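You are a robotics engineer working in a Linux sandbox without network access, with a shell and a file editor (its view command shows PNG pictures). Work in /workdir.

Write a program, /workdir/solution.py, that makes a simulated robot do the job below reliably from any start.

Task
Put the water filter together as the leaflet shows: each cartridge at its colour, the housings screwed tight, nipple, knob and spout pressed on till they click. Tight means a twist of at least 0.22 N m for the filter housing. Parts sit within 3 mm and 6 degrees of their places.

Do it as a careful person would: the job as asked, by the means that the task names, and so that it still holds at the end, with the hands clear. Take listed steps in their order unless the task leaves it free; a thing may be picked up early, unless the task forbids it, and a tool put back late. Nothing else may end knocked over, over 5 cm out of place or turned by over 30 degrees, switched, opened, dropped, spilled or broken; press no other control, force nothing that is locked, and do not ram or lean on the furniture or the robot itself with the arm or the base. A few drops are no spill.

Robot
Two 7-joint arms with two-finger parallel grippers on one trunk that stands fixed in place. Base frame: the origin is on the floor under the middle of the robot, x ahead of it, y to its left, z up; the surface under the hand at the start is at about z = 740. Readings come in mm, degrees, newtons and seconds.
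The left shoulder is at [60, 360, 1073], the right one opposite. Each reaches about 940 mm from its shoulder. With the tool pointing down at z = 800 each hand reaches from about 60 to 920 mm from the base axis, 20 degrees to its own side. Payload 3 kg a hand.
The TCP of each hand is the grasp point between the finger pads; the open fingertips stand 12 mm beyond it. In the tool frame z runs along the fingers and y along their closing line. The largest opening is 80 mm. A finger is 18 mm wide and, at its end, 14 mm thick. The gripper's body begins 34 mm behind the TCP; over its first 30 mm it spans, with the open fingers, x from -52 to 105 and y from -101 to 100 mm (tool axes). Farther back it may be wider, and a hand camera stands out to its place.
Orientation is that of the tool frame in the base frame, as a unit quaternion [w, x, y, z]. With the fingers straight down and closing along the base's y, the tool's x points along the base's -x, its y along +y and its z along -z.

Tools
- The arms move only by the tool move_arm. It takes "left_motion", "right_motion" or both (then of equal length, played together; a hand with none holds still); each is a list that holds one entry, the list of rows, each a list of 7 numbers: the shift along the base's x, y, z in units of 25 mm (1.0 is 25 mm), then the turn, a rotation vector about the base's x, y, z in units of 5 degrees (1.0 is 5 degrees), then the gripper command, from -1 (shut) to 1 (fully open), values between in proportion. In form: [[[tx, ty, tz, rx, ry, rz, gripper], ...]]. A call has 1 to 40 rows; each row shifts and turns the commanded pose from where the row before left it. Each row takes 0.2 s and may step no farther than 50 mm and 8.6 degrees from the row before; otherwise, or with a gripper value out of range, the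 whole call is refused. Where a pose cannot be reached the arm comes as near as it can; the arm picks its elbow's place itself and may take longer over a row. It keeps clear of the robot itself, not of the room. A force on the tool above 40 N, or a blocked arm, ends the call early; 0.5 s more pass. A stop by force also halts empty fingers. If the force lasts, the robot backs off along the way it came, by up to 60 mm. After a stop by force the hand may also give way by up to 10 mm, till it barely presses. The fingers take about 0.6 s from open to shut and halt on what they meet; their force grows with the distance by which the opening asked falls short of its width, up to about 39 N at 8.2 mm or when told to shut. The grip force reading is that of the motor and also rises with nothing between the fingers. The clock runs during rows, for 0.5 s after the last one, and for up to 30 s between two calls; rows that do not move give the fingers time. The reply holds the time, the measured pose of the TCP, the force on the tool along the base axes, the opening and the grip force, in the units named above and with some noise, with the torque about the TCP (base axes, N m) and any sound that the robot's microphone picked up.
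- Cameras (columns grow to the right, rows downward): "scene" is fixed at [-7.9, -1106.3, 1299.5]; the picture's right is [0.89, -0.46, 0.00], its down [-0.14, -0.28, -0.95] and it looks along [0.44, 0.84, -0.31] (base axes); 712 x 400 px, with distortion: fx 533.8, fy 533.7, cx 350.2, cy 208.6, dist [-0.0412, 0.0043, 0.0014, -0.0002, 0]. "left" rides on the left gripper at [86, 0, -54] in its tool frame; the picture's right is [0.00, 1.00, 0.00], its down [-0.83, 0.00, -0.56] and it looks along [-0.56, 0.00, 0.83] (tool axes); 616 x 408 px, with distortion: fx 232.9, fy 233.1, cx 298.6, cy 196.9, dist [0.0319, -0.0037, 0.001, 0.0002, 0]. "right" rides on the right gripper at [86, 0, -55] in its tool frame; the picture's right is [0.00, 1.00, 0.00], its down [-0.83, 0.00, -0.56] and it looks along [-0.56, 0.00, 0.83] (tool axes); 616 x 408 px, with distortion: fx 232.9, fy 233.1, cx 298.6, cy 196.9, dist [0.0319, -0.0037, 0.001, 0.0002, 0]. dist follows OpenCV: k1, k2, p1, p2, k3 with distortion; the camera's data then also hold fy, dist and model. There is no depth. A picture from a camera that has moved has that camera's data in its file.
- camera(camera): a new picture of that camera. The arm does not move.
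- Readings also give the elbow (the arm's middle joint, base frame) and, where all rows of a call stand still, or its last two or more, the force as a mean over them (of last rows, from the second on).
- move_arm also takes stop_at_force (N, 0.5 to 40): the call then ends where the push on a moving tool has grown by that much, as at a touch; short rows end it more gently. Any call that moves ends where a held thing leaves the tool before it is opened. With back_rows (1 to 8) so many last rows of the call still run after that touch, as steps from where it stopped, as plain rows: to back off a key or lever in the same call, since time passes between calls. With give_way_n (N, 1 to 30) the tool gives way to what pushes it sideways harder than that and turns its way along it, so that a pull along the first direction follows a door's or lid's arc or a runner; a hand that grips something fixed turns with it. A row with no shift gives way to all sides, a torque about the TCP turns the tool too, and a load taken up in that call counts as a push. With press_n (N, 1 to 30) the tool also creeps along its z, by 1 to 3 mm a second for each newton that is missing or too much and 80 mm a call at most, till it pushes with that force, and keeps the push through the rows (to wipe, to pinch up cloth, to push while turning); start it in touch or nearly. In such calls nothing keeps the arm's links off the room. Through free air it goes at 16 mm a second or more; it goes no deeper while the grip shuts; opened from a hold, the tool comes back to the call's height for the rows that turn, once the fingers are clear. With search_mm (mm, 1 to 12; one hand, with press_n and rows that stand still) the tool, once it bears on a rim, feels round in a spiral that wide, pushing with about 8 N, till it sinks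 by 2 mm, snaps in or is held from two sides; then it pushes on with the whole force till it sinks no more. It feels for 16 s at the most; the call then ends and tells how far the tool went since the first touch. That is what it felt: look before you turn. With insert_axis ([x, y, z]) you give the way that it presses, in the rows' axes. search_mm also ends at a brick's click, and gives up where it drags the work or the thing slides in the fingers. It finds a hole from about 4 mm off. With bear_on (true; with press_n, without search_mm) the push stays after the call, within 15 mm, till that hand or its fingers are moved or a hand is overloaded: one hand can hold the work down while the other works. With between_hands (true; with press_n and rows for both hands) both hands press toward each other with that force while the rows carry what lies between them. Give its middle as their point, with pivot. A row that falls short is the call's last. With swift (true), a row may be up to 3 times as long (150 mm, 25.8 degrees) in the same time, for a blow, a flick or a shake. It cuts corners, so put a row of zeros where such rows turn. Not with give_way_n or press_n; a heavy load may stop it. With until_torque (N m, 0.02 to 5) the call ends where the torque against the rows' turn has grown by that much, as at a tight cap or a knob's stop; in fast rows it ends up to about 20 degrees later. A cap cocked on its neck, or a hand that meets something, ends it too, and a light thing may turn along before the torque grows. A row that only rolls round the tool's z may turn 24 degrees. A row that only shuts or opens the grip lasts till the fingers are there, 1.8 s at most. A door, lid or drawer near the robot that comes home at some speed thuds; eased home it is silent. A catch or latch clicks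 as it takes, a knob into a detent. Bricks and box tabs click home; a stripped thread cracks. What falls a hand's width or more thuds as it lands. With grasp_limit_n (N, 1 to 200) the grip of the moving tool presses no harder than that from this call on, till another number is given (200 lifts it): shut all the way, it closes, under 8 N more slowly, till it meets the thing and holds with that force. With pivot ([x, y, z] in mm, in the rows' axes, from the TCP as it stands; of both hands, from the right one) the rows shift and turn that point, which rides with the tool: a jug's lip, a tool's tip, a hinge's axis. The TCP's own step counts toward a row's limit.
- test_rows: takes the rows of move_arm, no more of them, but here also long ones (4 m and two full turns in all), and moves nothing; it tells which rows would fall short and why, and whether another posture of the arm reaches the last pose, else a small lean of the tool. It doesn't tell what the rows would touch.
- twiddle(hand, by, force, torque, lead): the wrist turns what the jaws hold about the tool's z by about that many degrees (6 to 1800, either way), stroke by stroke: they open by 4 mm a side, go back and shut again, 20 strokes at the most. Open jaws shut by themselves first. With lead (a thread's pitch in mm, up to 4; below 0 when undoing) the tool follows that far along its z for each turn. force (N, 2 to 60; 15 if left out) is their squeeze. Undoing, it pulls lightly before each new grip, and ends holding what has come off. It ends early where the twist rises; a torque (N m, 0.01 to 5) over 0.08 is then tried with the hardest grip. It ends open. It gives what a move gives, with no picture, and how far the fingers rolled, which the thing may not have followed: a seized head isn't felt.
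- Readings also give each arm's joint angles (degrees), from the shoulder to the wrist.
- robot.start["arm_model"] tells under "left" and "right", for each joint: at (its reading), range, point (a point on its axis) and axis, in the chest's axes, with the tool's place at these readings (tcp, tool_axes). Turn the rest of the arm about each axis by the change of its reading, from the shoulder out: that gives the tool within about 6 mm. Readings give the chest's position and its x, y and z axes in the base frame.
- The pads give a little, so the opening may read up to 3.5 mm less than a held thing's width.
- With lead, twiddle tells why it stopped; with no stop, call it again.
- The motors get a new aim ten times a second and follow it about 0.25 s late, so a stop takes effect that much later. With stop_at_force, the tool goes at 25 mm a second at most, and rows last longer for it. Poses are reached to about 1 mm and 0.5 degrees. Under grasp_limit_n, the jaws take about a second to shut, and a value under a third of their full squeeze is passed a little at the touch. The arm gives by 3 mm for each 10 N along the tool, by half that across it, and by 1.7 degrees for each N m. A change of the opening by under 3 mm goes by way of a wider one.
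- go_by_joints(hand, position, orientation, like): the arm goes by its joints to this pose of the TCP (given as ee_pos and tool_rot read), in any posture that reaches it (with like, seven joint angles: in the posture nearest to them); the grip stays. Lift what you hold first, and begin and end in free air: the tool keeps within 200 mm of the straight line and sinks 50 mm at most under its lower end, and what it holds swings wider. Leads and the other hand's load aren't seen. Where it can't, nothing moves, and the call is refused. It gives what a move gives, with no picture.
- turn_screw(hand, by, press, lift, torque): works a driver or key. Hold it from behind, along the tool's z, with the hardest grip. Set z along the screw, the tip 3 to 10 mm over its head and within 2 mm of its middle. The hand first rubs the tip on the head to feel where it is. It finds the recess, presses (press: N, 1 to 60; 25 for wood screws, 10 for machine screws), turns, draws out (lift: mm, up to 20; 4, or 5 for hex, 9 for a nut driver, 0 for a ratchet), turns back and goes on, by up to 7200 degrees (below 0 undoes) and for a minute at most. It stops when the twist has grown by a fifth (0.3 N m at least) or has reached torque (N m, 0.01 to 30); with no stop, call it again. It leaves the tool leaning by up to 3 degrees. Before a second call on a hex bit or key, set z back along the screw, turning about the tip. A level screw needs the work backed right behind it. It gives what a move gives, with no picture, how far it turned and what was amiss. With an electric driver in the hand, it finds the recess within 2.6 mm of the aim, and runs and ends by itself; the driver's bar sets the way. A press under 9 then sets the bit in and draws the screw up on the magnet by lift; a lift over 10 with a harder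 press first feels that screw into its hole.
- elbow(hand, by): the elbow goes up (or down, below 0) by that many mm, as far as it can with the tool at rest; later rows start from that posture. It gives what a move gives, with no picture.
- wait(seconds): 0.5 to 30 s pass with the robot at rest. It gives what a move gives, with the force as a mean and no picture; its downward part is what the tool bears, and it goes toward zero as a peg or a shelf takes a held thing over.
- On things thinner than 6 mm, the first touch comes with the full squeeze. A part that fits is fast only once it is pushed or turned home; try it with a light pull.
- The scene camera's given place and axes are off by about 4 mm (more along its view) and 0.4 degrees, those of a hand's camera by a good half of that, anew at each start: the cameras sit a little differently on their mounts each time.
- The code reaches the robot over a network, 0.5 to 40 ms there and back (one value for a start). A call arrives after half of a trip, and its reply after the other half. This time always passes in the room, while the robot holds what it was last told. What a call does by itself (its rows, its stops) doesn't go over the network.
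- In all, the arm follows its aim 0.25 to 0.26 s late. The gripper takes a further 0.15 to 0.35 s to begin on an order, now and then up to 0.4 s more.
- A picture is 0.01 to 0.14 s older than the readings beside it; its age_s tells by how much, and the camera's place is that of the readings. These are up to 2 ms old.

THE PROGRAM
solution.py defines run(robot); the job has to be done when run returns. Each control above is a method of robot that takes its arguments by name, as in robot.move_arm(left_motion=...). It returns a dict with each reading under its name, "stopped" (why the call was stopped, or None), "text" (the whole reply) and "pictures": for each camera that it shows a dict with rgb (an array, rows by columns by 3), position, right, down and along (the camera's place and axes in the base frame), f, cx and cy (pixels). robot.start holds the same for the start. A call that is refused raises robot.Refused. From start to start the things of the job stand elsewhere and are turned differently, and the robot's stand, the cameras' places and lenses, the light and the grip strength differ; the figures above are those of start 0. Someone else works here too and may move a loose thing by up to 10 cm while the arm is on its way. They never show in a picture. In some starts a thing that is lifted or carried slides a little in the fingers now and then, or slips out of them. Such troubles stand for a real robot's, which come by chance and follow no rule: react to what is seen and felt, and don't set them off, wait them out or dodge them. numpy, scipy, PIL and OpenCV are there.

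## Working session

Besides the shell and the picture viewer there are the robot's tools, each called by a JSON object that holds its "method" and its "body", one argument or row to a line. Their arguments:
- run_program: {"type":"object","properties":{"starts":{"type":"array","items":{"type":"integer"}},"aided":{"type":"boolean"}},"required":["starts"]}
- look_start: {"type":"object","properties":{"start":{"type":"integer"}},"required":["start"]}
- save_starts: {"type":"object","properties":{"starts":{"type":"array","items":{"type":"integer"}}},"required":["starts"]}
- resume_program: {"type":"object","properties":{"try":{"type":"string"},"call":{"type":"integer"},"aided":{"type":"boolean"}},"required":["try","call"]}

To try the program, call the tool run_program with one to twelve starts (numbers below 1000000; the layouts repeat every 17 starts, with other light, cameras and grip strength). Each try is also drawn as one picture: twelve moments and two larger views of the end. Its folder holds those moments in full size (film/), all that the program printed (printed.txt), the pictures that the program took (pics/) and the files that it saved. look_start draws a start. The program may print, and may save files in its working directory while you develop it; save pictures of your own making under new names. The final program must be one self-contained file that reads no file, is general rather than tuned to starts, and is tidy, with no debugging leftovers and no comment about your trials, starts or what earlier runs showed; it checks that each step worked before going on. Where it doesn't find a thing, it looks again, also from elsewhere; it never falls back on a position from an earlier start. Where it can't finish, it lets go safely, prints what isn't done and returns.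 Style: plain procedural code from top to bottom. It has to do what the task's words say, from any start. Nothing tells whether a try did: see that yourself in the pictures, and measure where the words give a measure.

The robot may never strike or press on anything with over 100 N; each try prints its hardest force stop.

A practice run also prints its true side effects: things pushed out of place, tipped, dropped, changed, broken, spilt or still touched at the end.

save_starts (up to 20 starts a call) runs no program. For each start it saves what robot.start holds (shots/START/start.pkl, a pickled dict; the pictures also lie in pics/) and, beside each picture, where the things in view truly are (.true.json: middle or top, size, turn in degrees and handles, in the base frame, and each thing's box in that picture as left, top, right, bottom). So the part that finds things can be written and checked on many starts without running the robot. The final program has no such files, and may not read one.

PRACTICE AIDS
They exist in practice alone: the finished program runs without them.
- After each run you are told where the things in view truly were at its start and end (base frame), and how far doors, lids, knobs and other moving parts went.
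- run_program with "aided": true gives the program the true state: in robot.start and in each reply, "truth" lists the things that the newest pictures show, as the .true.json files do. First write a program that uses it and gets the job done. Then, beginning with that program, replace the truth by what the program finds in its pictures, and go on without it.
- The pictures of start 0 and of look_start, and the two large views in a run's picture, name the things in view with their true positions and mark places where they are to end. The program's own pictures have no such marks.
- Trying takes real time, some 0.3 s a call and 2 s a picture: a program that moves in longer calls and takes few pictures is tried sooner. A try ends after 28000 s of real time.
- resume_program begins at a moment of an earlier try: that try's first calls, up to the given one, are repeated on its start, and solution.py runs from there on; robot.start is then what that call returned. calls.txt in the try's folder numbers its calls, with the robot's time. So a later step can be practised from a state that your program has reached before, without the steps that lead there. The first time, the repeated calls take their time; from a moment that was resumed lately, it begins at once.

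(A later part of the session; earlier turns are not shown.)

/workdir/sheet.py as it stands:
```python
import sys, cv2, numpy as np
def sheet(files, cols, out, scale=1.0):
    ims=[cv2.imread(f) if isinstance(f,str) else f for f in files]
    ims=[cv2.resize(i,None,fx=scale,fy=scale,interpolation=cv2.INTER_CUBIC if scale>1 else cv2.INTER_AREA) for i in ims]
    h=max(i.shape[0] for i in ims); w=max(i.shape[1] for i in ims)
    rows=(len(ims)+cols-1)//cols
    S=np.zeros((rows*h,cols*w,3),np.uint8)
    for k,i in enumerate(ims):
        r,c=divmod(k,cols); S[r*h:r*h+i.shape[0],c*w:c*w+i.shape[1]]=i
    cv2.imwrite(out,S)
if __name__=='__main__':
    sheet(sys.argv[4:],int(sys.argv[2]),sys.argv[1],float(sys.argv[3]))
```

{"method": "run_program", "body": {
  "starts": [0],
  "aided": true
}}

```text
start 0: the program ran to its end; ended at 30 s after 34 calls; force stops 0; side effects: none; picture: runs/002_start0/film.png
truly, at the start (base frame, mm): filter base middle [530.0, 54.0, 771.0], turned 75.0 degrees; sealing ring middle [500.0, 473.0, 758.0], turned -87.0 degrees; sediment cartridge middle [589.0, 289.0, 800.0], turned 31.0 degrees; sealing ring middle [504.0, 385.0, 758.0], turned -87.0 degrees; carbon cartridge middle [574.0, 499.0, 800.0], turned 18.0 degrees; sealing ring middle [508.0, 297.0, 758.0], turned -87.0 degrees; ceramic cartridge middle [679.0, 455.0, 800.0], turned -85.0 degrees; filter housing middle [712.0, -168.0, 811.0], turned -56.0 degrees; filter housing middle [711.0, -286.0, 811.0], turned 159.0 degrees; filter housing middle [655.0, -416.0, 803.0], turned -82.0 degrees; hose nipple middle [566.0, -160.0, 770.0], turned -121.0 degrees; flow knob middle [568.0, -235.0, 759.0], turned 38.0 degrees; swivel spout middle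 [534.0, -335.0, 838.0], turned -90.0 degrees; parts board middle [599.0, -255.0, 757.0], turned -90.0 degrees; parts board middle [589.0, 389.0, 753.0], turned -87.0 degrees; leaflet middle [886.0, -2.0, 873.0], turned -86.0 degrees
truly, at the end (base frame, mm): filter base middle [530.0, 54.0, 771.0], turned 75.0 degrees; sealing ring middle [500.0, 473.0, 758.0], turned -87.0 degrees; sediment cartridge middle [589.0, 289.0, 800.0], turned 31.0 degrees; sealing ring middle [504.0, 385.0, 758.0], turned -87.0 degrees; carbon cartridge middle [574.0, 499.0, 800.0], turned 18.0 degrees; sealing ring middle [508.0, 297.0, 758.0], turned -87.0 degrees; ceramic cartridge middle [679.0, 455.0, 800.0], turned -85.0 degrees; filter housing middle [712.0, -168.0, 811.0], turned -56.0 degrees; filter housing middle [711.0, -286.0, 811.0], turned 159.0 degrees; filter housing middle [655.0, -416.0, 803.0], turned -82.0 degrees; hose nipple middle [566.0, -160.0, 770.0], turned -121.0 degrees; flow knob middle [568.0, -235.0, 759.0], turned 38.0 degrees; swivel spout middle [534.0, -335.0, 838.0], turned -90.0 degrees; parts board middle [589.0, 389.0, 753.0], turned -87.0 degrees; parts board middle [599.0, -255.0, 757.0], turned -90.0 degrees; leaflet middle [886.0, -2.0, 873.0], turned -86.0 degrees
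reach, approached as far as the arm can: row 3 (row 3: the arm is stretched; short by 5.0 mm and 0.0 degrees) | left joints allow a turn about the tool's z of: [240.0, -90.0]
t11.4 left p[748.5, -99.6, 910.4] z[0.264, -0.004, -0.965] yaw0.1 F[0.3, 1.3, 1.1] M[-0.04, 0.01, 0.01] open 80.0 gf 0.0 stop None left joints allow a turn about the tool's z of: [260.0, -90.0]
t13.5 left p[557.6, 50.0, 1048.9] z[0.004, 0.0, -1.0] yaw0.1 F[-0.2, 0.3, -0.1] M[0.02, 0.0, 0.01] open 80.0 gf 0.0 stop None left joints allow a turn about the tool's z of: [240.0, -80.0]
t15.0 left p[571.2, 54.3, 906.9] z[-0.567, -0.002, -0.824] yaw0.0 F[0.0, -0.9, 0.5] M[0.03, 0.02, 0.0] open 80.0 gf 0.0 stop None left joints allow a turn about the tool's z of: [270.0, -100.0]
t16.2 left p[591.0, 130.7, 823.4] z[-0.559, 0.0, -0.829] yaw-0.0 F[0.6, -0.6, 0.0] M[0.01, 0.01, 0.02] open 80.0 gf 0.0 stop None left joints allow a turn about the tool's z of: [260.0, -120.0]
t17.5 left p[551.9, -30.8, 831.2] z[-0.559, 0.005, -0.829] yaw0.0 F[-0.2, 0.3, 0.1] M[-0.02, 0.02, 0.0] open 80.0 gf 0.0 stop None left joints allow a turn about the tool's z of: [270.0, -100.0]
t19.1 left p[505.6, 55.8, 846.9] z[0.004, -0.002, -1.0] yaw-0.1 F[1.2, -0.3, 0.9] M[0.04, 0.0, -0.03] open 80.0 gf 0.0 stop None left joints allow a turn about the tool's z of: [280.0, -120.0]
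t20.7 left p[499.0, 100.0, 998.7] z[0.0, 0.0, -1.0] yaw-0.1 F[-0.2, -0.6, 0.6] M[0.03, -0.02, 0.0] open 80.0 gf 0.1 stop None left joints allow a turn about the tool's z of: [240.0, -80.0]
t22.7 left p[592.7, 382.0, 926.6] z[-0.566, -0.001, -0.825] yaw-0.1 F[0.6, 0.1, -0.2] M[-0.01, 0.03, 0.01] open 80.0 gf 0.0 stop None left joints allow a turn about the tool's z of: [210.0, -160.0]
t24.3 left p[507.5, 388.4, 809.4] z[0.006, 0.0, -1.0] yaw0.1 F[0.3, 0.4, 0.0] M[0.0, -0.02, 0.0] open 80.0 gf 0.1 stop None left joints allow a turn about the tool's z of: [250.0, -170.0]
t26.2 right p[643.6, -258.5, 1006.2] z[-0.56, -0.005, -0.828] yaw-0.1 F[0.2, -0.1, -0.6] M[-0.05, 0.05, 0.02] open 80.2 gf 0.0 stop None right joints allow a turn about the tool's z of: [120.0, -250.0]
t28.5 right p[483.5, -199.8, 998.0] z[0.002, 0.002, -1.0] yaw0.3 F[0.2, -0.8, -0.2] M[0.0, 0.0, 0.02] open 80.2 gf 0.0 stop None right joints allow a turn about the tool's z of: [100.0, -230.0]
t29.8 right p[485.6, -202.3, 846.2] z[-0.004, 0.0, -1.0] yaw-0.0 F[0.1, 0.2, 0.8] M[-0.03, 0.01, 0.01] open 80.2 gf 0.0 stop None right joints allow a turn about the tool's z of: [100.0, -270.0]
```

```bash
cd /workdir; ls -R runs/002_start0 | head -80; head -c 4000 runs/002_start0/printed.txt; cat runs/002_start0/calls.txt | head
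```

```text
runs/002_start0:
1.pkl
10.pkl
11.pkl
12.pkl
13.pkl
14.pkl
2.pkl
3.pkl
4.pkl
5.pkl
6.pkl
7.pkl
8.pkl
9.pkl
calls.txt
film
film.png
pics
printed.txt
solution.py

runs/002_start0/film:
00_0s.png
01_5s.png
02_5s.png
03_10s.png
04_10s.png
05_16s.png
06_16s.png
07_23s.png
08_23s.png
09_28s.png
10_28s.png
11_30s.png

runs/002_start0/pics:
000_left.json
000_left.png
000_right.json
000_right.png
000_scene.json
000_scene.png
002_left.json
002_left.png
006_left.json
006_left.png
008_left.json
008_left.png
010_left.json
010_left.png
012_left.json
012_left.png
015_left.json
015_left.png
017_left.json
017_left.png
020_left.json
020_left.png
023_left.json
023_left.png
025_left.json
025_left.png
027_left.json
027_left.png
031_left.json
031_left.png
033_left.json
033_left.png
035_right.json
035_right.png
039_right.json
039_right.png
t1.3 left p[603.0, 101.4, 1100.2] z[-0.0, 0.004, -1.0] yaw0.1 F[0.8, 0.9, 0.3] M[-0.02, 0.04, -0.02] open 80.0 gf 0.1 stop None left joints allow a turn about the tool's z of: [240.0, -90.0]
time: 1.3
left_ee_pos: [603.0, 101.4, 1100.2]
left_tool_rot: [0.0, -0.001, 1.0, 0.002]
left_wrist_force: [0.8, 0.9, 0.3]
left_moment: [-0.02, 0.04, -0.02]
left_opening: 80.0
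left_grip_force: 0.1
left_joint angles: [16.0, 8.4, 10.2, 103.6, -1.8, 68.2, 26.8]
left_elbow: [175.7, 311.8, 1372.4]
right_ee_pos: [646.3, -239.7, 1007.6]
right_tool_rot: [0.0, -0.001, 1.0, 0.0]
right_wrist_force: [-0.3, -0.5, -0.1]
right_moment: [-0.03, 0.01, 0.0]
right_opening: 80.2
right_grip_force: 0.0
right_joint angles: [7.0, 12.3, 4.9, 112.4, -1.3, 55.4, 12.4]
right_elbow: [206.2, -334.2, 1366.1]
left joints allow a turn about the tool's z of: [240.0, -90.0]
chest position: [-0.1, 0.2, 1073.1]
chest axes: [[1.0, 0.0, 0.0], [0.0, 1.0, -0.0002], [0.0, 0.0002, 1.0]]
dict_keys(['stopped', 'text', 'time', 'left_ee_pos', 'left_tool_rot', 'left_wrist_force', 'left_moment', 'left_opening', 'left_grip_force', 'left_joint angles', 'left_elbow', 'right_ee_pos', 'right_tool_rot', 'right_wrist_force', 'right_moment', 'right_opening', 'right_grip_force', 'right_joint angles', 'right_elbow', "left joints allow a turn about the tool's z of", 'chest position', 'chest axes', 'truth', 'pictures']) None
dict_keys(['stopped', 'text', 'taken', 'truth', 'pictures'])
t3.3 right p[498.3, -451.4, 1098.4] z[0.002, 0.002, -1.0] yaw0.1 F[0.1, -0.1, -1.1] M[0.02, 0.04, -0.01] open 80.2 gf 0.0 stop None right joints allow a turn about the tool's z of: [130.0, -240.0]
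t5.1 left p[804.9, 98.7, 989.1] z[0.262, 0.002, -0.965] yaw0.1 F[-0.2, -0.5, -0.3] M[0.02, 0.01, 0.0] open 80.0 gf 0.1 stop None left joints allow a turn about the tool's z of: [250.0, -100.0]
t6.3 left p[745.3, 98.5, 910.3] z[0.264, 0.001, -0.965] yaw0.2 F[-0.3, 0.4, -0.6] M[-0.02, -0.06, -0.02] open 80.0 gf 0.0 stop None left joints allow a turn about the tool's z of: [260.0, -120.0]
t7.6 left p[807.8, -1.0, 992.0] z[0.252, 0.001, -0.968] yaw-0.2 F[0.6, -0.5, 0.3] M[0.0, -0.03, 0.03] open 80.0 gf 0.0 stop None left joints allow a turn about the tool's z of: [250.0, -90.0]
t8.8 left p[745.7, 0.9, 909.6] z[0.267, -0.004, -0.964] yaw-0.1 F[0.0, 0.3, 0.0] M[-0.05, 0.0, 0.01] open 80.0 gf 0.1 stop None left joints allow a turn about the tool's z of: [260.0, -110.0]
t10.3 left p[789.6, -67.4, 967.1] z[0.25, -0.001, -0.968] yaw-0.2 F[0.0, 0.5, -1.0] M[-0.04, 0.05, 0.04] open 80.0 gf 0.1 stop None left hand out of reach, approached as far as the arm can: row 3 (row 3: the arm is stretched; short by 5.0 mm and 0.0 degrees) | left joints allow a turn about the tool's z of: [240.0, -90.0]
t11.4 left p[748.5, -99.6, 910.4] z[0.264, -0.004, -0.965] yaw0.1 F[0.3, 1.3, 1.1] M[-0.04, 0.01, 0.01] open 80.0 gf 0.0 stop None left joints allow a turn about the tool's z of: [260.0, -90.0]
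t13.5 left p[557.6, 50.0, 1048.9] z[0.004, 0.0, -1.0] yaw0.1 F[-0.2, 0.3, -0.1] M[0.02, 0.0, 0.01] open 80.0 gf 0.0 stop None left joints allow a turn about the tool's z of: [240.0, -80.0]
t15.0 left p[571.2, 54.3, 906.9] z[-0.567, -0.002, -0.824] yaw0.0 F[0.0, -0.9, 0.5] M[0.03, 0.02, 0.0] open 80.0 gf 0.0 stop None left joints allow a turn about the tool's z of: [270.0, -100.0]
t16.2 left p[591.0, 130.7, 823.4] z[-0.559, 0.0, -0.829] yaw-0.0 F[0.6, -0.6, 0.0] M[0.01, 0.01, 0.02] open 80.0 gf 0.0 stop None left joints allow a turn about the tool's z of: [260.0, -120.0]
t17.5 left p[551.9, -30.8, 831.2] z[-0.559, 0.005, -0.829] yaw0.0 F[-0.2, 0.3, 0.1] M[-0.02, 0.02, 0.0] open 80.0 gf 0.0 stop None left joints allow a turn about the tool's z of: [270.0, -100.0]
t19.1 left p[505.6, 55.8, 846.9] z[0.004, -0.002, -1.0] yaw-0.1 F[1.2, -0.3, 0.9] M[0.04, 0.0, -0.03] open 80.0 gf 0.0 stop None left joints allow a turn about the tool's z of: [280.0, -120.0]
t20.7 left p[499.0, 100.0, 998.7] z[0.0, 0.0, -1.0] yaw-0.1 F[-0.2, -0.6, 0.6] M[0.03, -0.02, 0.0] open 80.0 gf 0.1 1.3 s move_arm
2 1.4 s camera
3 3.3 s move_arm
4 5.1 s move_arm
5 5.2 s camera
6 6.3 s move_arm
7 6.3 s camera
8 7.6 s move_arm
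9 7.6 s camera
10 8.8 s move_arm
```

```bash
cd /workdir; python3 - <<'E'
import pickle,cv2
from sheet import sheet
L=lambda k:pickle.load(open(f'runs/002_start0/{k}.pkl','rb'))['rgb'][::-1,::-1,::-1].copy()
sheet([L(k) for k in (1,5,2,6)],2,'v/a.png',1.6)
sheet([L(k) for k in (7,8,9,10)],2,'v/b.png',1.6)
sheet([L(k) for k in (11,12,13,14)],2,'v/c.png',1.6)
E
```

```text
(no output)
```

View /workdir/v/a.png

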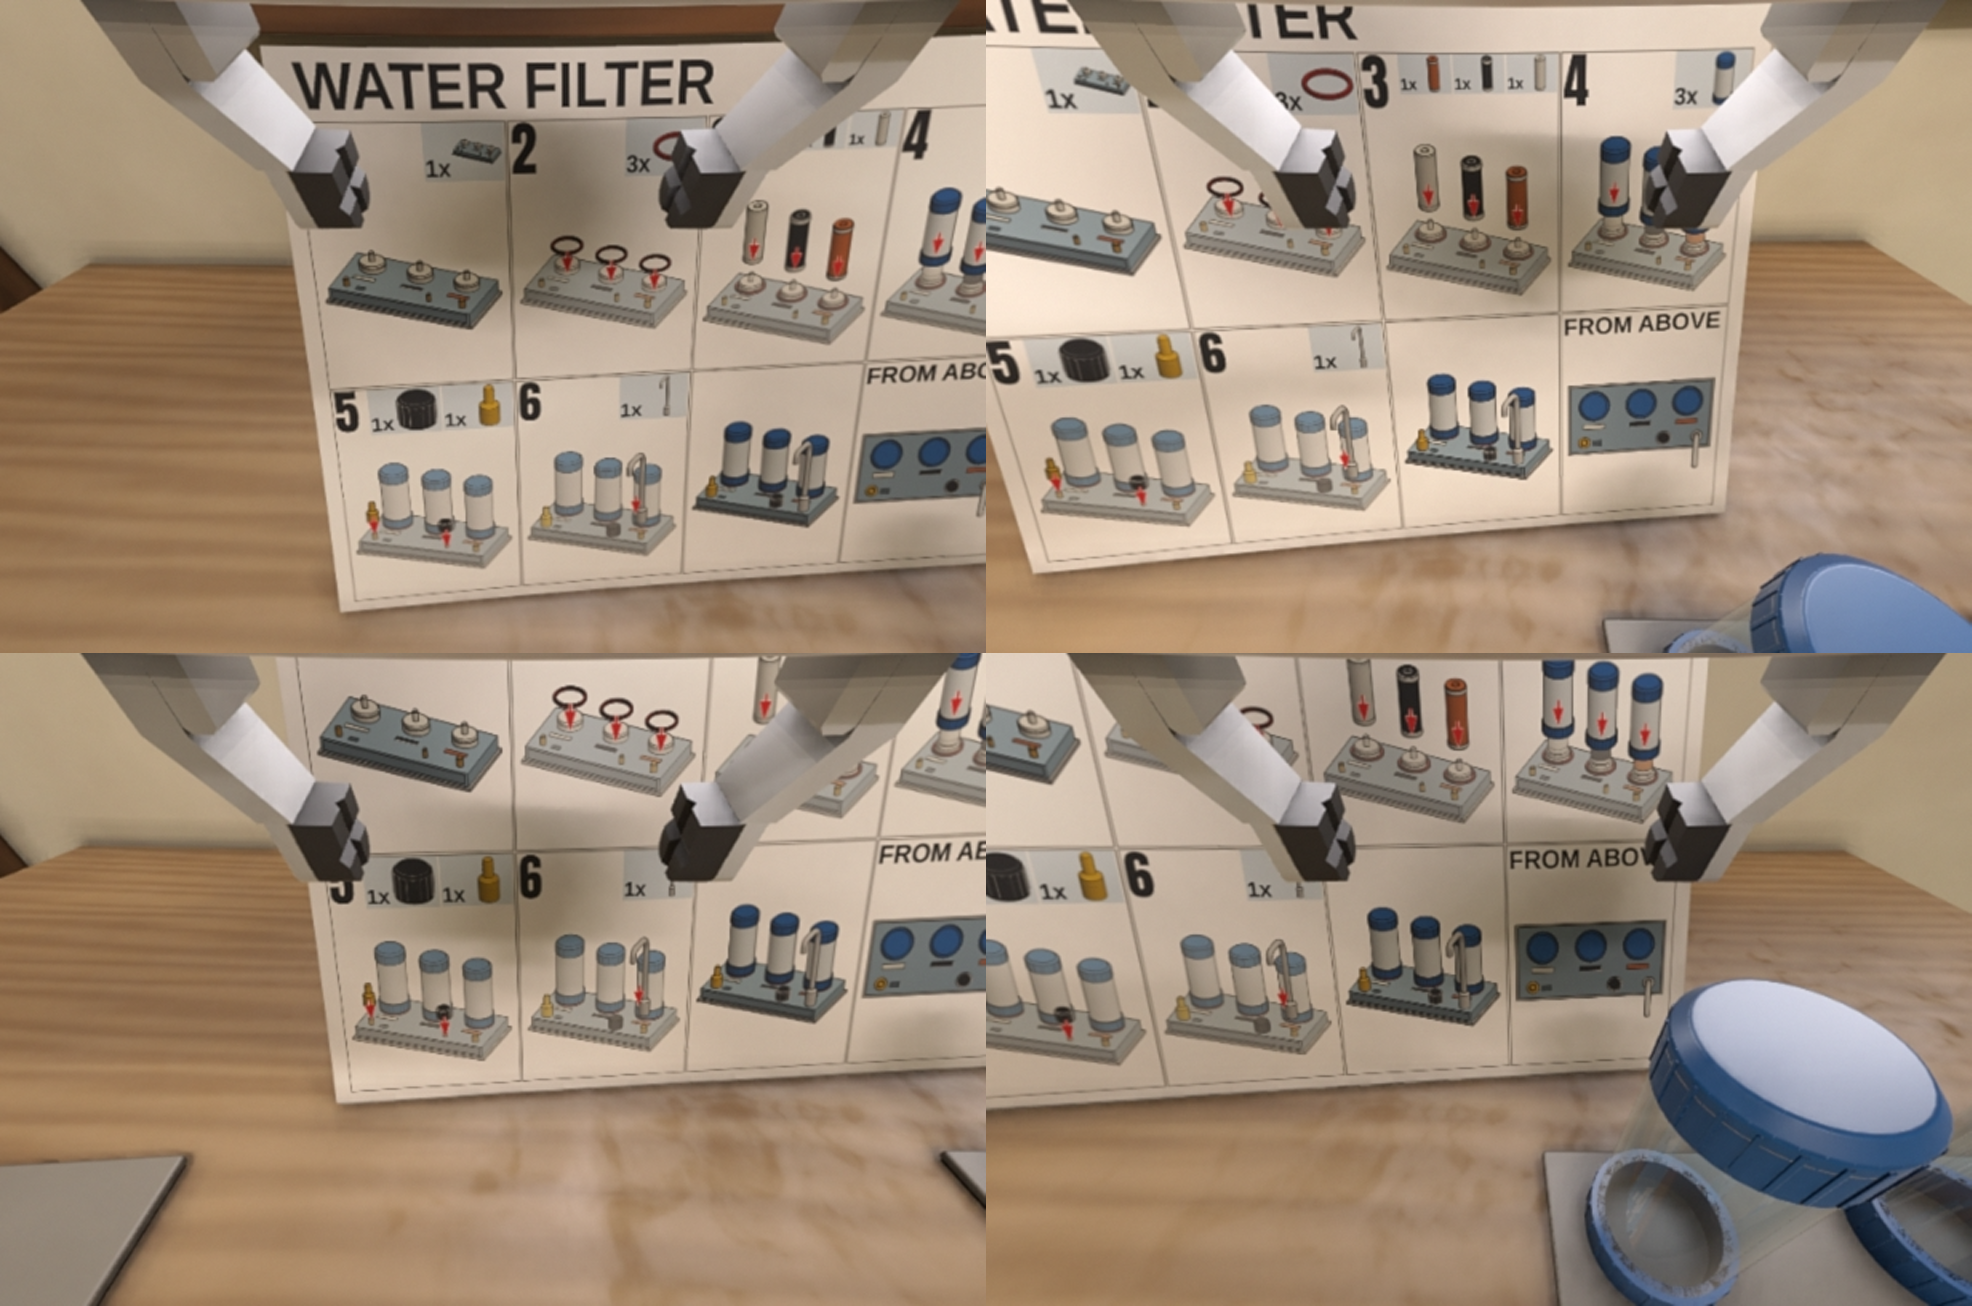

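View /workdir/v/b.png

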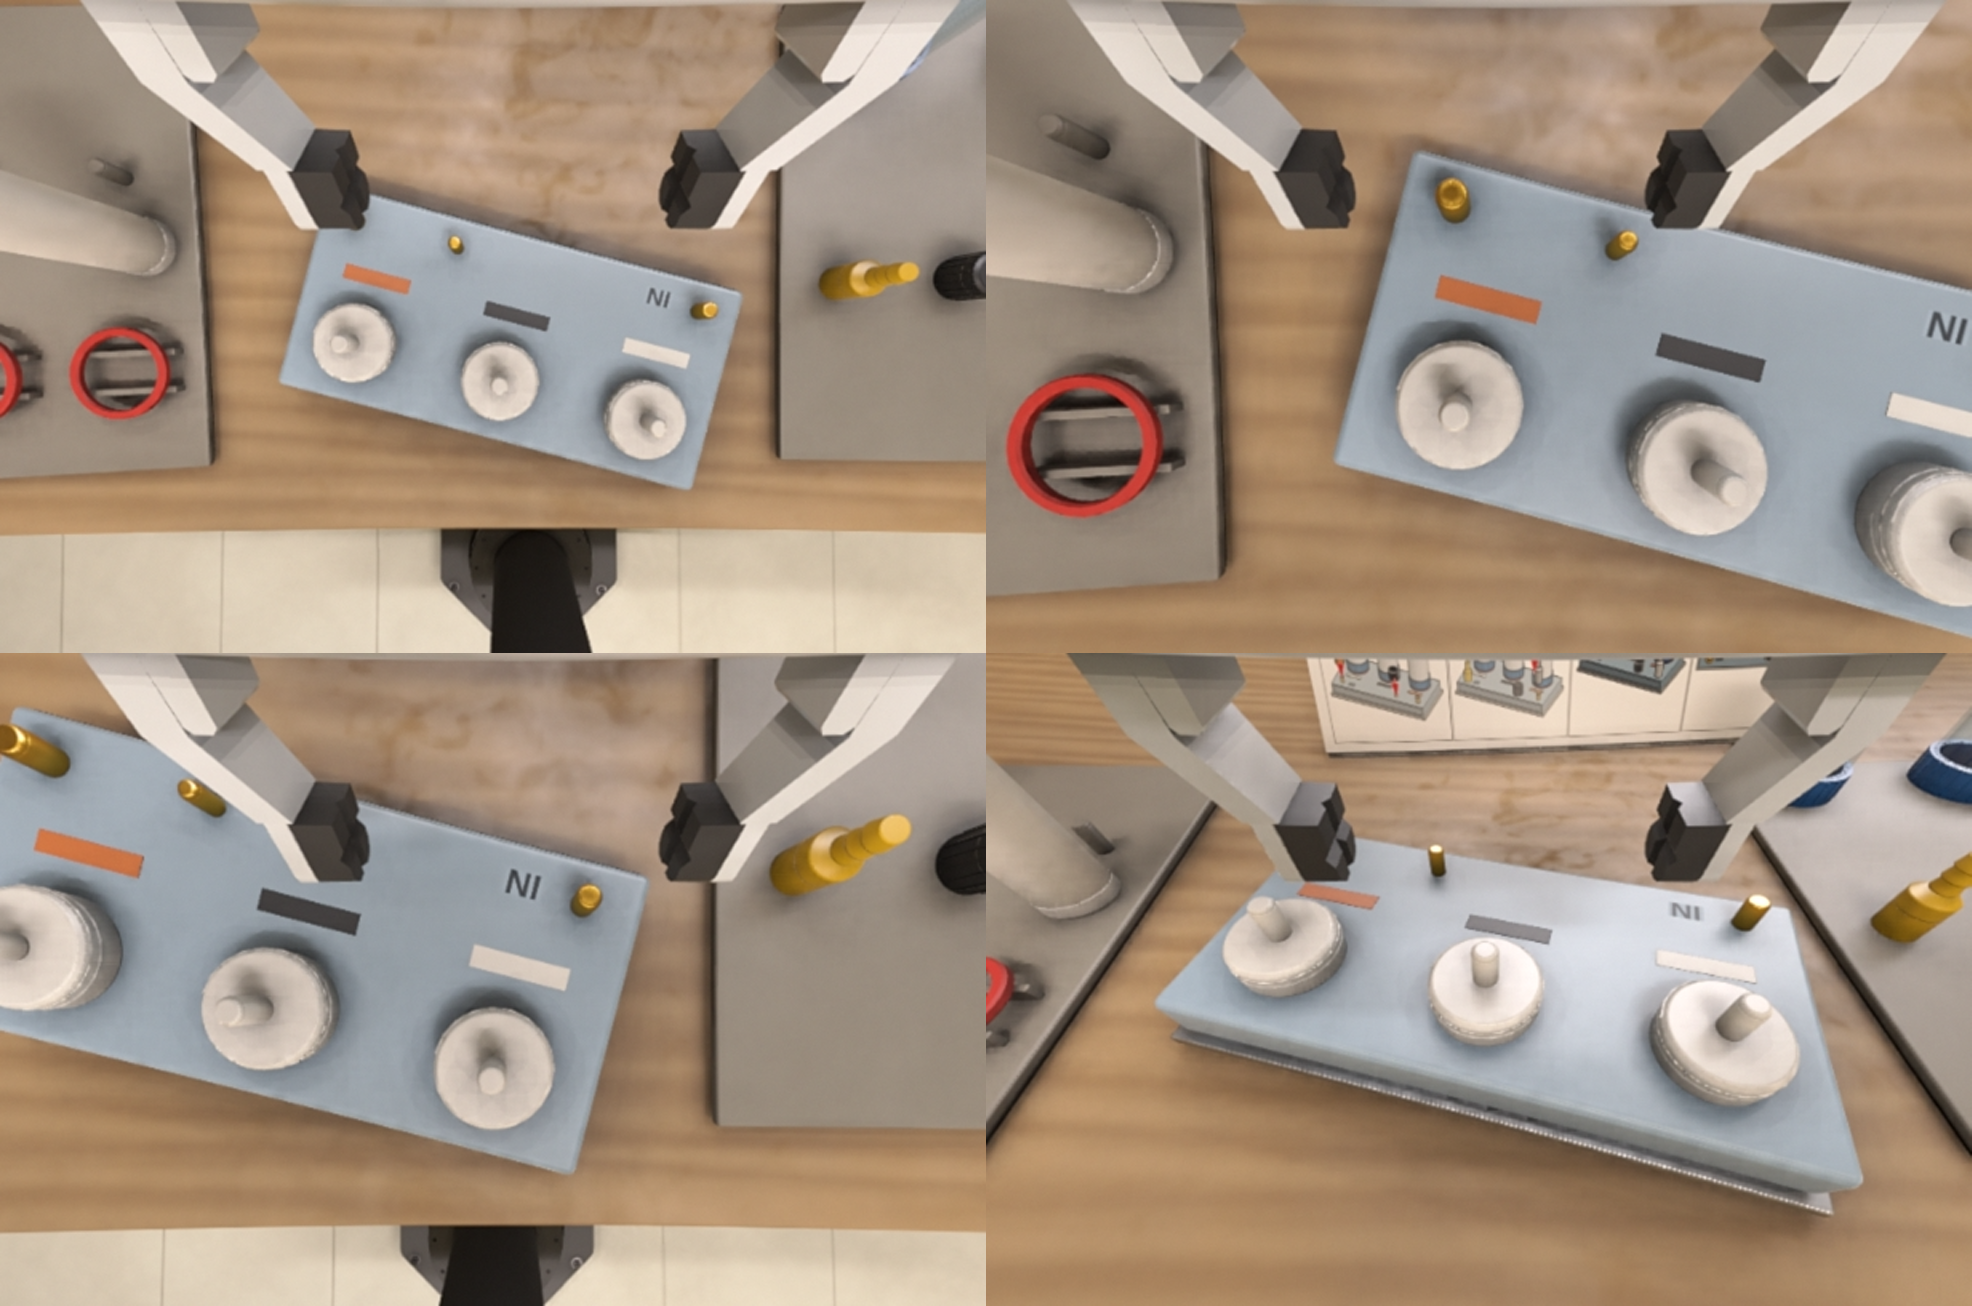

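View /workdir/v/c.png

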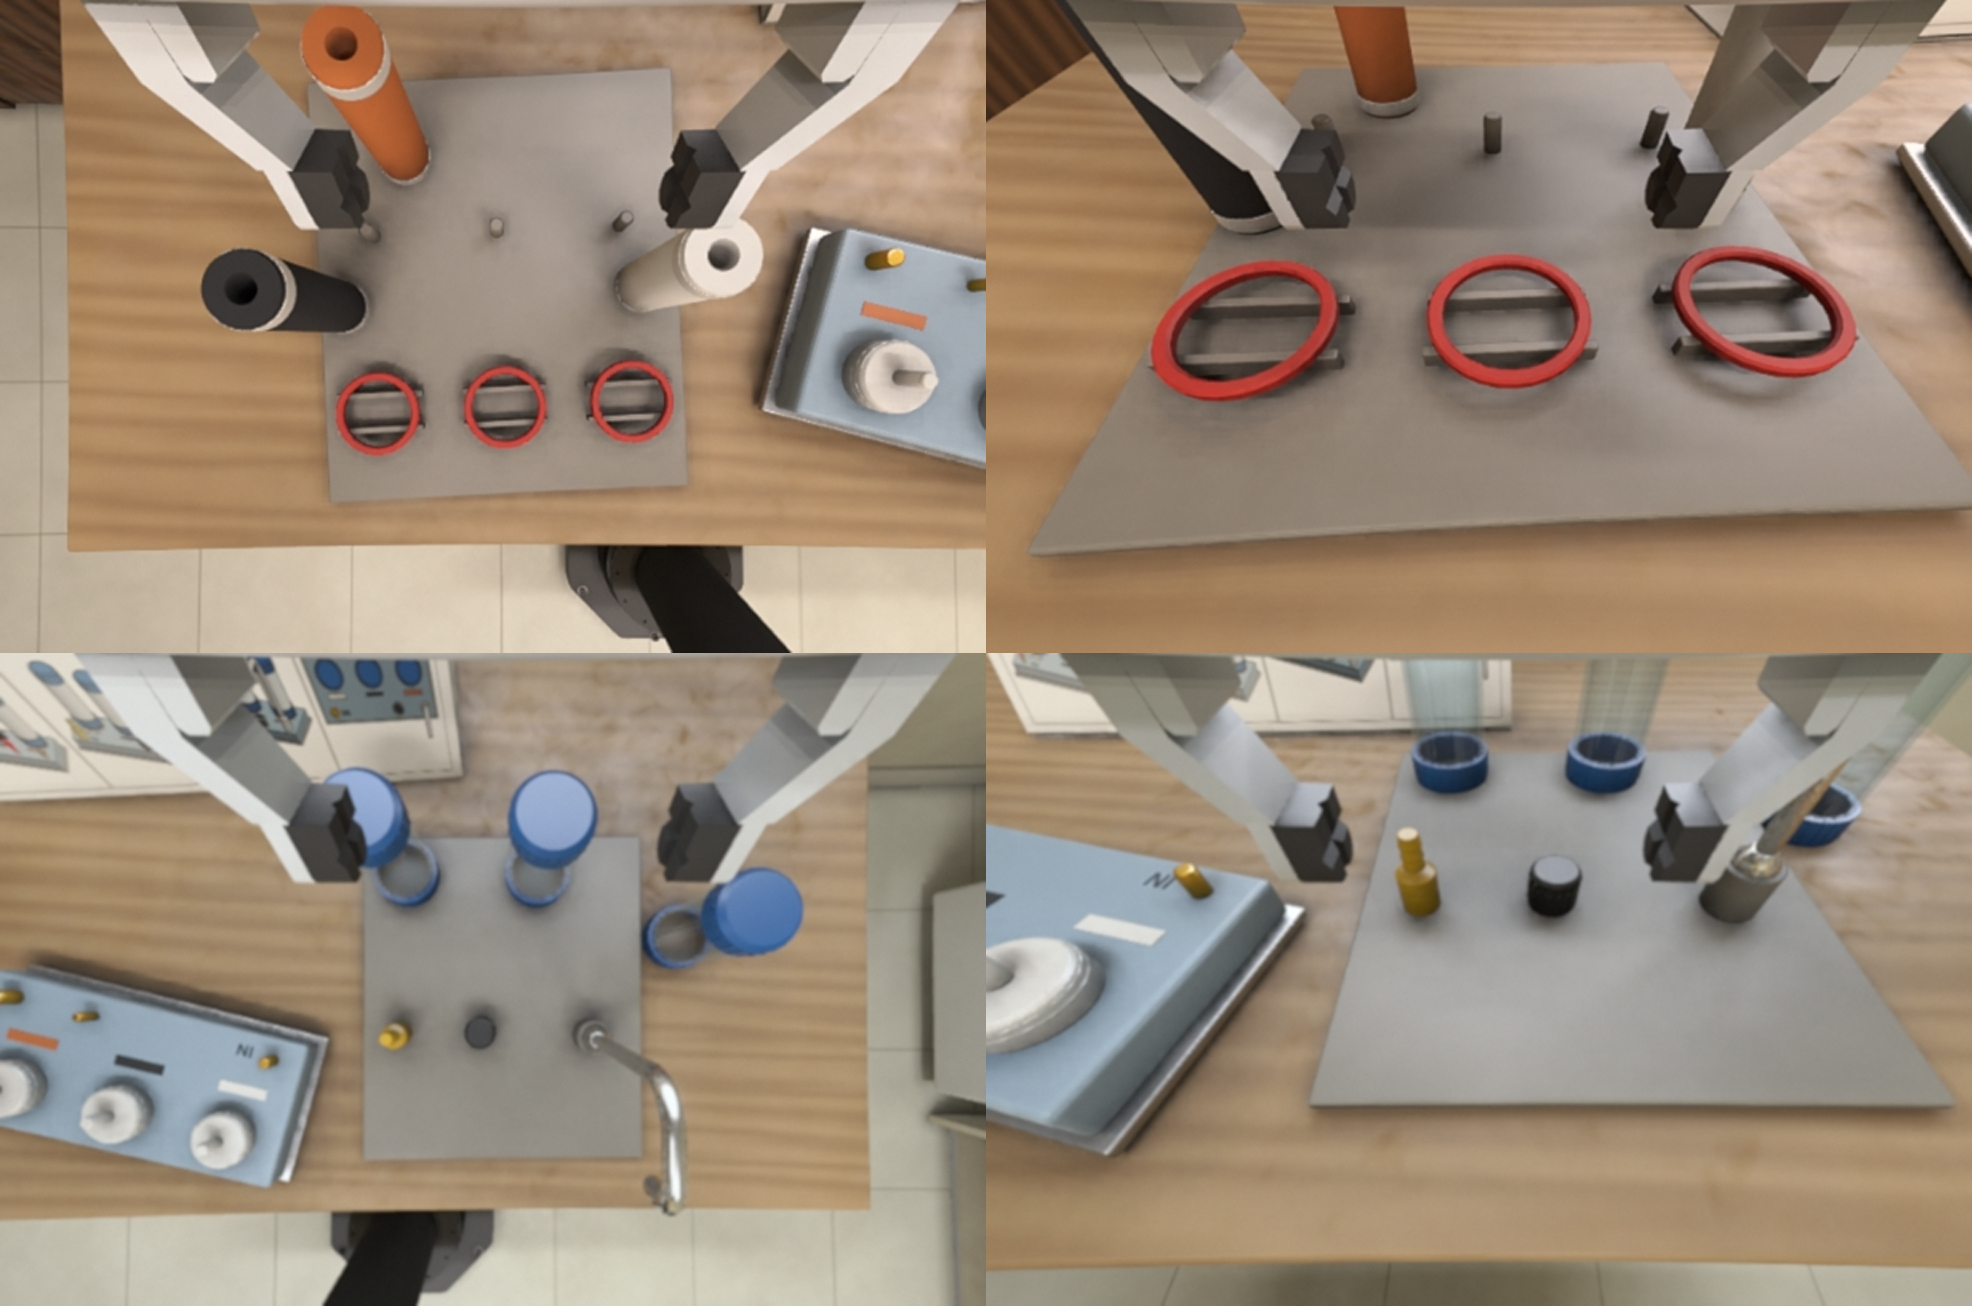

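```bash
cd /workdir; cat > cam.py <<'E'
import numpy as np, cv2, pickle, json
def KD(p): return np.array([[p['f'],0,p['cx']],[0,p['fy'],p['cy']],[0,0,1.]]), np.array(p['dist'],float)
def proj(p,X):
    X=np.asarray(X,float); R=np.array([p['right'],p['down'],p['along']],float)
    c=(X-np.array(p['position']))@R.T; z=np.maximum(c[...,2],1e-3); x=c[...,0]/z; y=c[...,1]/z
    k1,k2,p1,p2,k3=p['dist']; r2=np.minimum(x*x+y*y,4); d=1+k1*r2+k2*r2*r2+k3*r2**3
    return np.stack([p['f']*(x*d+2*p1*x*y+p2*(r2+2*x*x))+p['cx'],p['fy']*(y*d+p1*(r2+2*y*y)+2*p2*x*y)+p['cy']],-1)
def ray(p,uv):
    K,D=KD(p); n=cv2.undistortPoints(np.asarray(uv,float).reshape(-1,1,2),K,D).reshape(-1,2)
    d=np.c_[n,np.ones(len(n))]@np.array([p['right'],p['down'],p['along']],float)
    return d/np.linalg.norm(d,axis=1,keepdims=True)
def plane(p,o,ex,ey,xr,yr,s):
    xs=np.arange(xr[0],xr[1],1/s); ys=np.arange(yr[1],yr[0],-1/s)
    X=np.array(o,float)+xs[None,:,None]*np.array(ex)+ys[:,None,None]*np.array(ey)
    uv=proj(p,X).astype(np.float32)
    return cv2.remap(np.ascontiguousarray(p['rgb'][...,::-1]),uv[...,0],uv[...,1],cv2.INTER_CUBIC)
def grid(im,xr,yr,s,step=10):
    o=im.copy()
    for x in range(int(np.ceil(xr[0]/step))*step,int(xr[1]),step):
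        u=int(round((x-xr[0])*s)); cv2.line(o,(u,0),(u,im.shape[0]),(0,255,0) if x%(5*step) else (0,0,255),1)
    for y in range(int(np.ceil(yr[0]/step))*step,int(yr[1]),step):
        v=int(round((yr[1]-y)*s)); cv2.line(o,(0,v),(im.shape[1],v),(0,255,0) if y%(5*step) else (0,0,255),1)
    o=cv2.addWeighted(o,.3,im,.7,0)
    for x in range(int(np.ceil(xr[0]/step/2))*step*2,int(xr[1]),step*2): cv2.putText(o,str(x),(int((x-xr[0])*s)-8,12),0,.4,(0,0,0))
    for y in range(int(np.ceil(yr[0]/step/2))*step*2,int(yr[1]),step*2): cv2.putText(o,str(y),(0,int((yr[1]-y)*s)+4),0,.4,(0,0,0))
    return o
def truth(s):
    T={}
    for c in ['scene','left','right']:
        for t in json.load(open(f'/workdir/shots/{s%17}/pics/000_{c}.true.json'))['things']: T[(t['name'],tuple(t['centre']))]=t
    return list(T.values())
E
python3 - <<'E'
from cam import *
from sheet import sheet
ims=[]
for s in range(17):
    d=pickle.load(open(f'shots/{s}/start.pkl','rb')); b=[t for t in truth(s) if t['name']=='filter base'][0]
    a=np.radians(b['yaw']); ex=[np.cos(a),np.sin(a),0]; ey=[-np.sin(a),np.cos(a),0]
    ims.append(np.hstack([plane(d['pictures'][c],b['centre'][:2]+[770],ex,ey,(-145,145),(-80,80),1) for c in ('scene','left','right')]))
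    print(s,[(c,d['pictures'][c]['rgb'].shape,d['pictures'][c]['f'],d['pictures'][c]['cx'],d['pictures'][c]['cy'],d['pictures'][c]['dist'][0]) for c in ('scene','left')], np.round(np.array(d['pictures']['left']['position'])-d['left_ee_pos'],1), np.round(d['pictures']['left']['along'],3))
sheet(ims,2,'v/a.png')
p=pickle.load(open('runs/002_start0/7.pkl','rb')); print(p['truth']); print(p['read'])
E
```

```text
0 [('scene', (400, 712, 3), 533.8, 350.2, 208.6, np.float64(-0.0412)), ('left', (408, 616, 3), 232.9, 298.6, 196.9, np.float64(0.0319))] [-84.1   0.1  56.1] [ 0.563  0.001 -0.826]
1 [('scene', (400, 712, 3), 533.8, 350.2, 208.6, np.float64(-0.0412)), ('left', (408, 616, 3), 232.9, 298.6, 196.9, np.float64(0.0319))] [-87.    0.5  55.9] [ 0.562  0.    -0.827]
2 [('scene', (400, 712, 3), 491.5, 350.2, 208.6, np.float64(-0.0412)), ('left', (408, 616, 3), 232.9, 298.6, 196.9, np.float64(0.0319))] [-86.3   1.2  56.1] [ 0.563  0.001 -0.826]
3 [('scene', (400, 712, 3), 533.8, 350.2, 208.6, np.float64(-0.0412)), ('left', (408, 616, 3), 232.9, 298.6, 196.9, np.float64(0.0319))] [-84.8  -1.9  56.6] [ 0.563 -0.001 -0.826]
4 [('scene', (400, 712, 3), 460.1, 350.2, 208.6, np.float64(-0.0412)), ('left', (408, 616, 3), 232.9, 298.6, 196.9, np.float64(0.0319))] [-85.4  -1.4  56. ] [ 0.564  0.002 -0.826]
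5 [('scene', (400, 712, 3), 423.7, 350.2, 208.6, np.float64(-0.0412)), ('left', (408, 616, 3), 232.9, 298.6, 196.9, np.float64(0.0319))] [-87.5   0.3  56.5] [ 0.563 -0.001 -0.826]
6 [('scene', (400, 712, 3), 453.6, 350.2, 208.6, np.float64(-0.0412)), ('left', (408, 616, 3), 232.9, 298.6, 196.9, np.float64(0.0319))] [-84.6  -0.8  56.2] [ 0.563  0.    -0.826]
7 [('scene', (400, 712, 3), 533.8, 350.2, 208.6, np.float64(-0.0412)), ('left', (408, 616, 3), 232.9, 298.6, 196.9, np.float64(0.0319))] [-85.2  -1.5  56.7] [ 0.562  0.    -0.827]
8 [('scene', (400, 712, 3), 455.3, 350.2, 208.6, np.float64(-0.0412)), ('left', (408, 616, 3), 232.9, 298.6, 196.9, np.float64(0.0319))] [-87.8   0.4  56.1] [ 0.562 -0.    -0.828]
9 [('scene', (400, 712, 3), 533.8, 350.2, 208.6, np.float64(-0.0412)), ('left', (408, 616, 3), 232.9, 298.6, 196.9, np.float64(0.0319))] [-83.8   0.3  56.5] [ 0.562  0.    -0.827]
10 [('scene', (400, 712, 3), 533.8, 350.2, 208.6, np.float64(-0.0412)), ('left', (408, 616, 3), 232.9, 298.6, 196.9, np.float64(0.0319))] [-84.7   1.5  56.6] [ 0.562  0.    -0.827]
11 [('scene', (400, 712, 3), 533.8, 350.2, 208.6, np.float64(-0.0412)), ('left', (408, 616, 3), 232.9, 298.6, 196.9, np.float64(0.0319))] [-85.8  -2.1  56.7] [ 0.562  0.001 -0.828]
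12 [('scene', (400, 712, 3), 485.4, 350.2, 208.6, np.float64(-0.0412)), ('left', (408, 616, 3), 232.9, 298.6, 196.9, np.float64(0.0319))] [-84.2   0.6  56.3] [ 0.563 -0.002 -0.827]
13 [('scene', (400, 712, 3), 533.8, 350.2, 208.6, np.float64(-0.0412)), ('left', (408, 616, 3), 232.9, 298.6, 196.9, np.float64(0.0319))] [-84.3   0.1  56. ] [ 0.563  0.002 -0.826]
14 [('scene', (400, 712, 3), 470.9, 350.2, 208.6, np.float64(-0.0412)), ('left', (408, 616, 3), 232.9, 298.6, 196.9, np.float64(0.0319))] [-84.2   0.5  56.2] [ 0.562  0.001 -0.827]
15 [('scene', (400, 712, 3), 533.8, 350.2, 208.6, np.float64(-0.0412)), ('left', (408, 616, 3), 232.9, 298.6, 196.9, np.float64(0.0319))] [-84.9   1.5  56.6] [ 0.562  0.001 -0.827]
16 [('scene', (400, 712, 3), 533.8, 350.2, 208.6, np.float64(-0.0412)), ('left', (408, 616, 3), 232.9, 298.6, 196.9, np.float64(0.0319))] [-86.5  -1.9  56.3] [ 0.562  0.002 -0.827]
[{'name': 'filter base', 'centre': [530.0, 54.0, 771.0], 'size': [270.0, 135.0, 62.0], 'yaw': 75.0, 'tilt': 0, 'foot_top_z': [740.0, 802.0]}, {'name': 'sealing ring', 'centre': [500.0, 473.0, 758.0], 'size': [55.0, 55.0, 5.0], 'yaw': -87.0, 'tilt': 0, 'foot_top_z': [756.0, 761.0]}, {'name': 'sediment cartridge', 'centre': [589.0, 289.0, 800.0], 'size': [34.0, 36.0, 105.0], 'yaw': 31.0, 'tilt': 0, 'foot_top_z': [748.0, 853.0]}, {'name': 'sealing ring', 'centre': [504.0, 385.0, 758.0], 'size': [55.0, 55.0, 5.0], 'yaw': -87.0, 'tilt': 0, 'foot_top_z': [756.0, 761.0]}, {'name': 'carbon cartridge', 'centre': [574.0, 499.0, 800.0], 'size': [34.0, 36.0, 105.0], 'yaw': 18.0, 'tilt': 0, 'foot_top_z': [748.0, 853.0]}, {'name': 'sealing ring', 'centre': [508.0, 297.0, 758.0], 'size': [55.0, 55.0, 5.0], 'yaw': -87.0, 'tilt': 0, 'foot_top_z': [756.0, 761.0]}, {'name': 'ceramic cartridge', 'centre':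 [679.0, 455.0, 800.0], 'size': [34.0, 36.0, 105.0], 'yaw': -85.0, 'tilt': 0, 'foot_top_z': [748.0, 853.0]}, {'name': 'filter housing', 'centre': [712.0, -168.0, 811.0], 'size': [55.0, 55.0, 126.0], 'yaw': -56.0, 'tilt': 0, 'foot_top_z': [748.0, 874.0]}, {'name': 'filter housing', 'centre': [711.0, -286.0, 811.0], 'size': [55.0, 55.0, 126.0], 'yaw': 159.0, 'tilt': 0, 'foot_top_z': [748.0, 874.0]}, {'name': 'filter housing', 'centre': [655.0, -416.0, 803.0], 'size': [55.0, 55.0, 126.0], 'yaw': -82.0, 'tilt': 0, 'foot_top_z': [740.0, 866.0]}, {'name': 'hose nipple', 'centre': [566.0, -160.0, 770.0], 'size': [22.0, 22.0, 44.0], 'yaw': -121.0, 'tilt': 0, 'foot_top_z': [748.0, 792.0]}, {'name': 'flow knob', 'centre': [568.0, -235.0, 759.0], 'size': [28.0, 28.0, 22.0], 'yaw': 38.0, 'tilt': 0, 'foot_top_z': [748.0, 770.0]}, {'name': 'swivel spout', 'centre': [534.0, -335.0, 838.0], 'size': [22.0, 78.0, 182.0], 'yaw': -90.0, 'tilt': 1, 'foot_top_z': [747.0, 930.0]}, {'name': 'leaflet', 'centre': [886.0, -2.0, 873.0], 'size': [420.0, 193.0, 265.0], 'yaw': -86.0, 'tilt': 0, 'foot_top_z': [740.0, 1005.0]}, {'name': 'parts board', 'centre': [599.0, -255.0, 757.0], 'size': [260.0, 300.0, 35.0], 'yaw': -90.0, 'tilt': 0, 'foot_top_z': [740.0, 775.0]}, {'name': 'parts board', 'centre': [589.0, 389.0, 753.0], 'size': [260.0, 300.0, 26.0], 'yaw': -87.0, 'tilt': 0, 'foot_top_z': [740.0, 766.0]}]
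{'stopped': None, 'text': 'taken', 'taken': ''}
```

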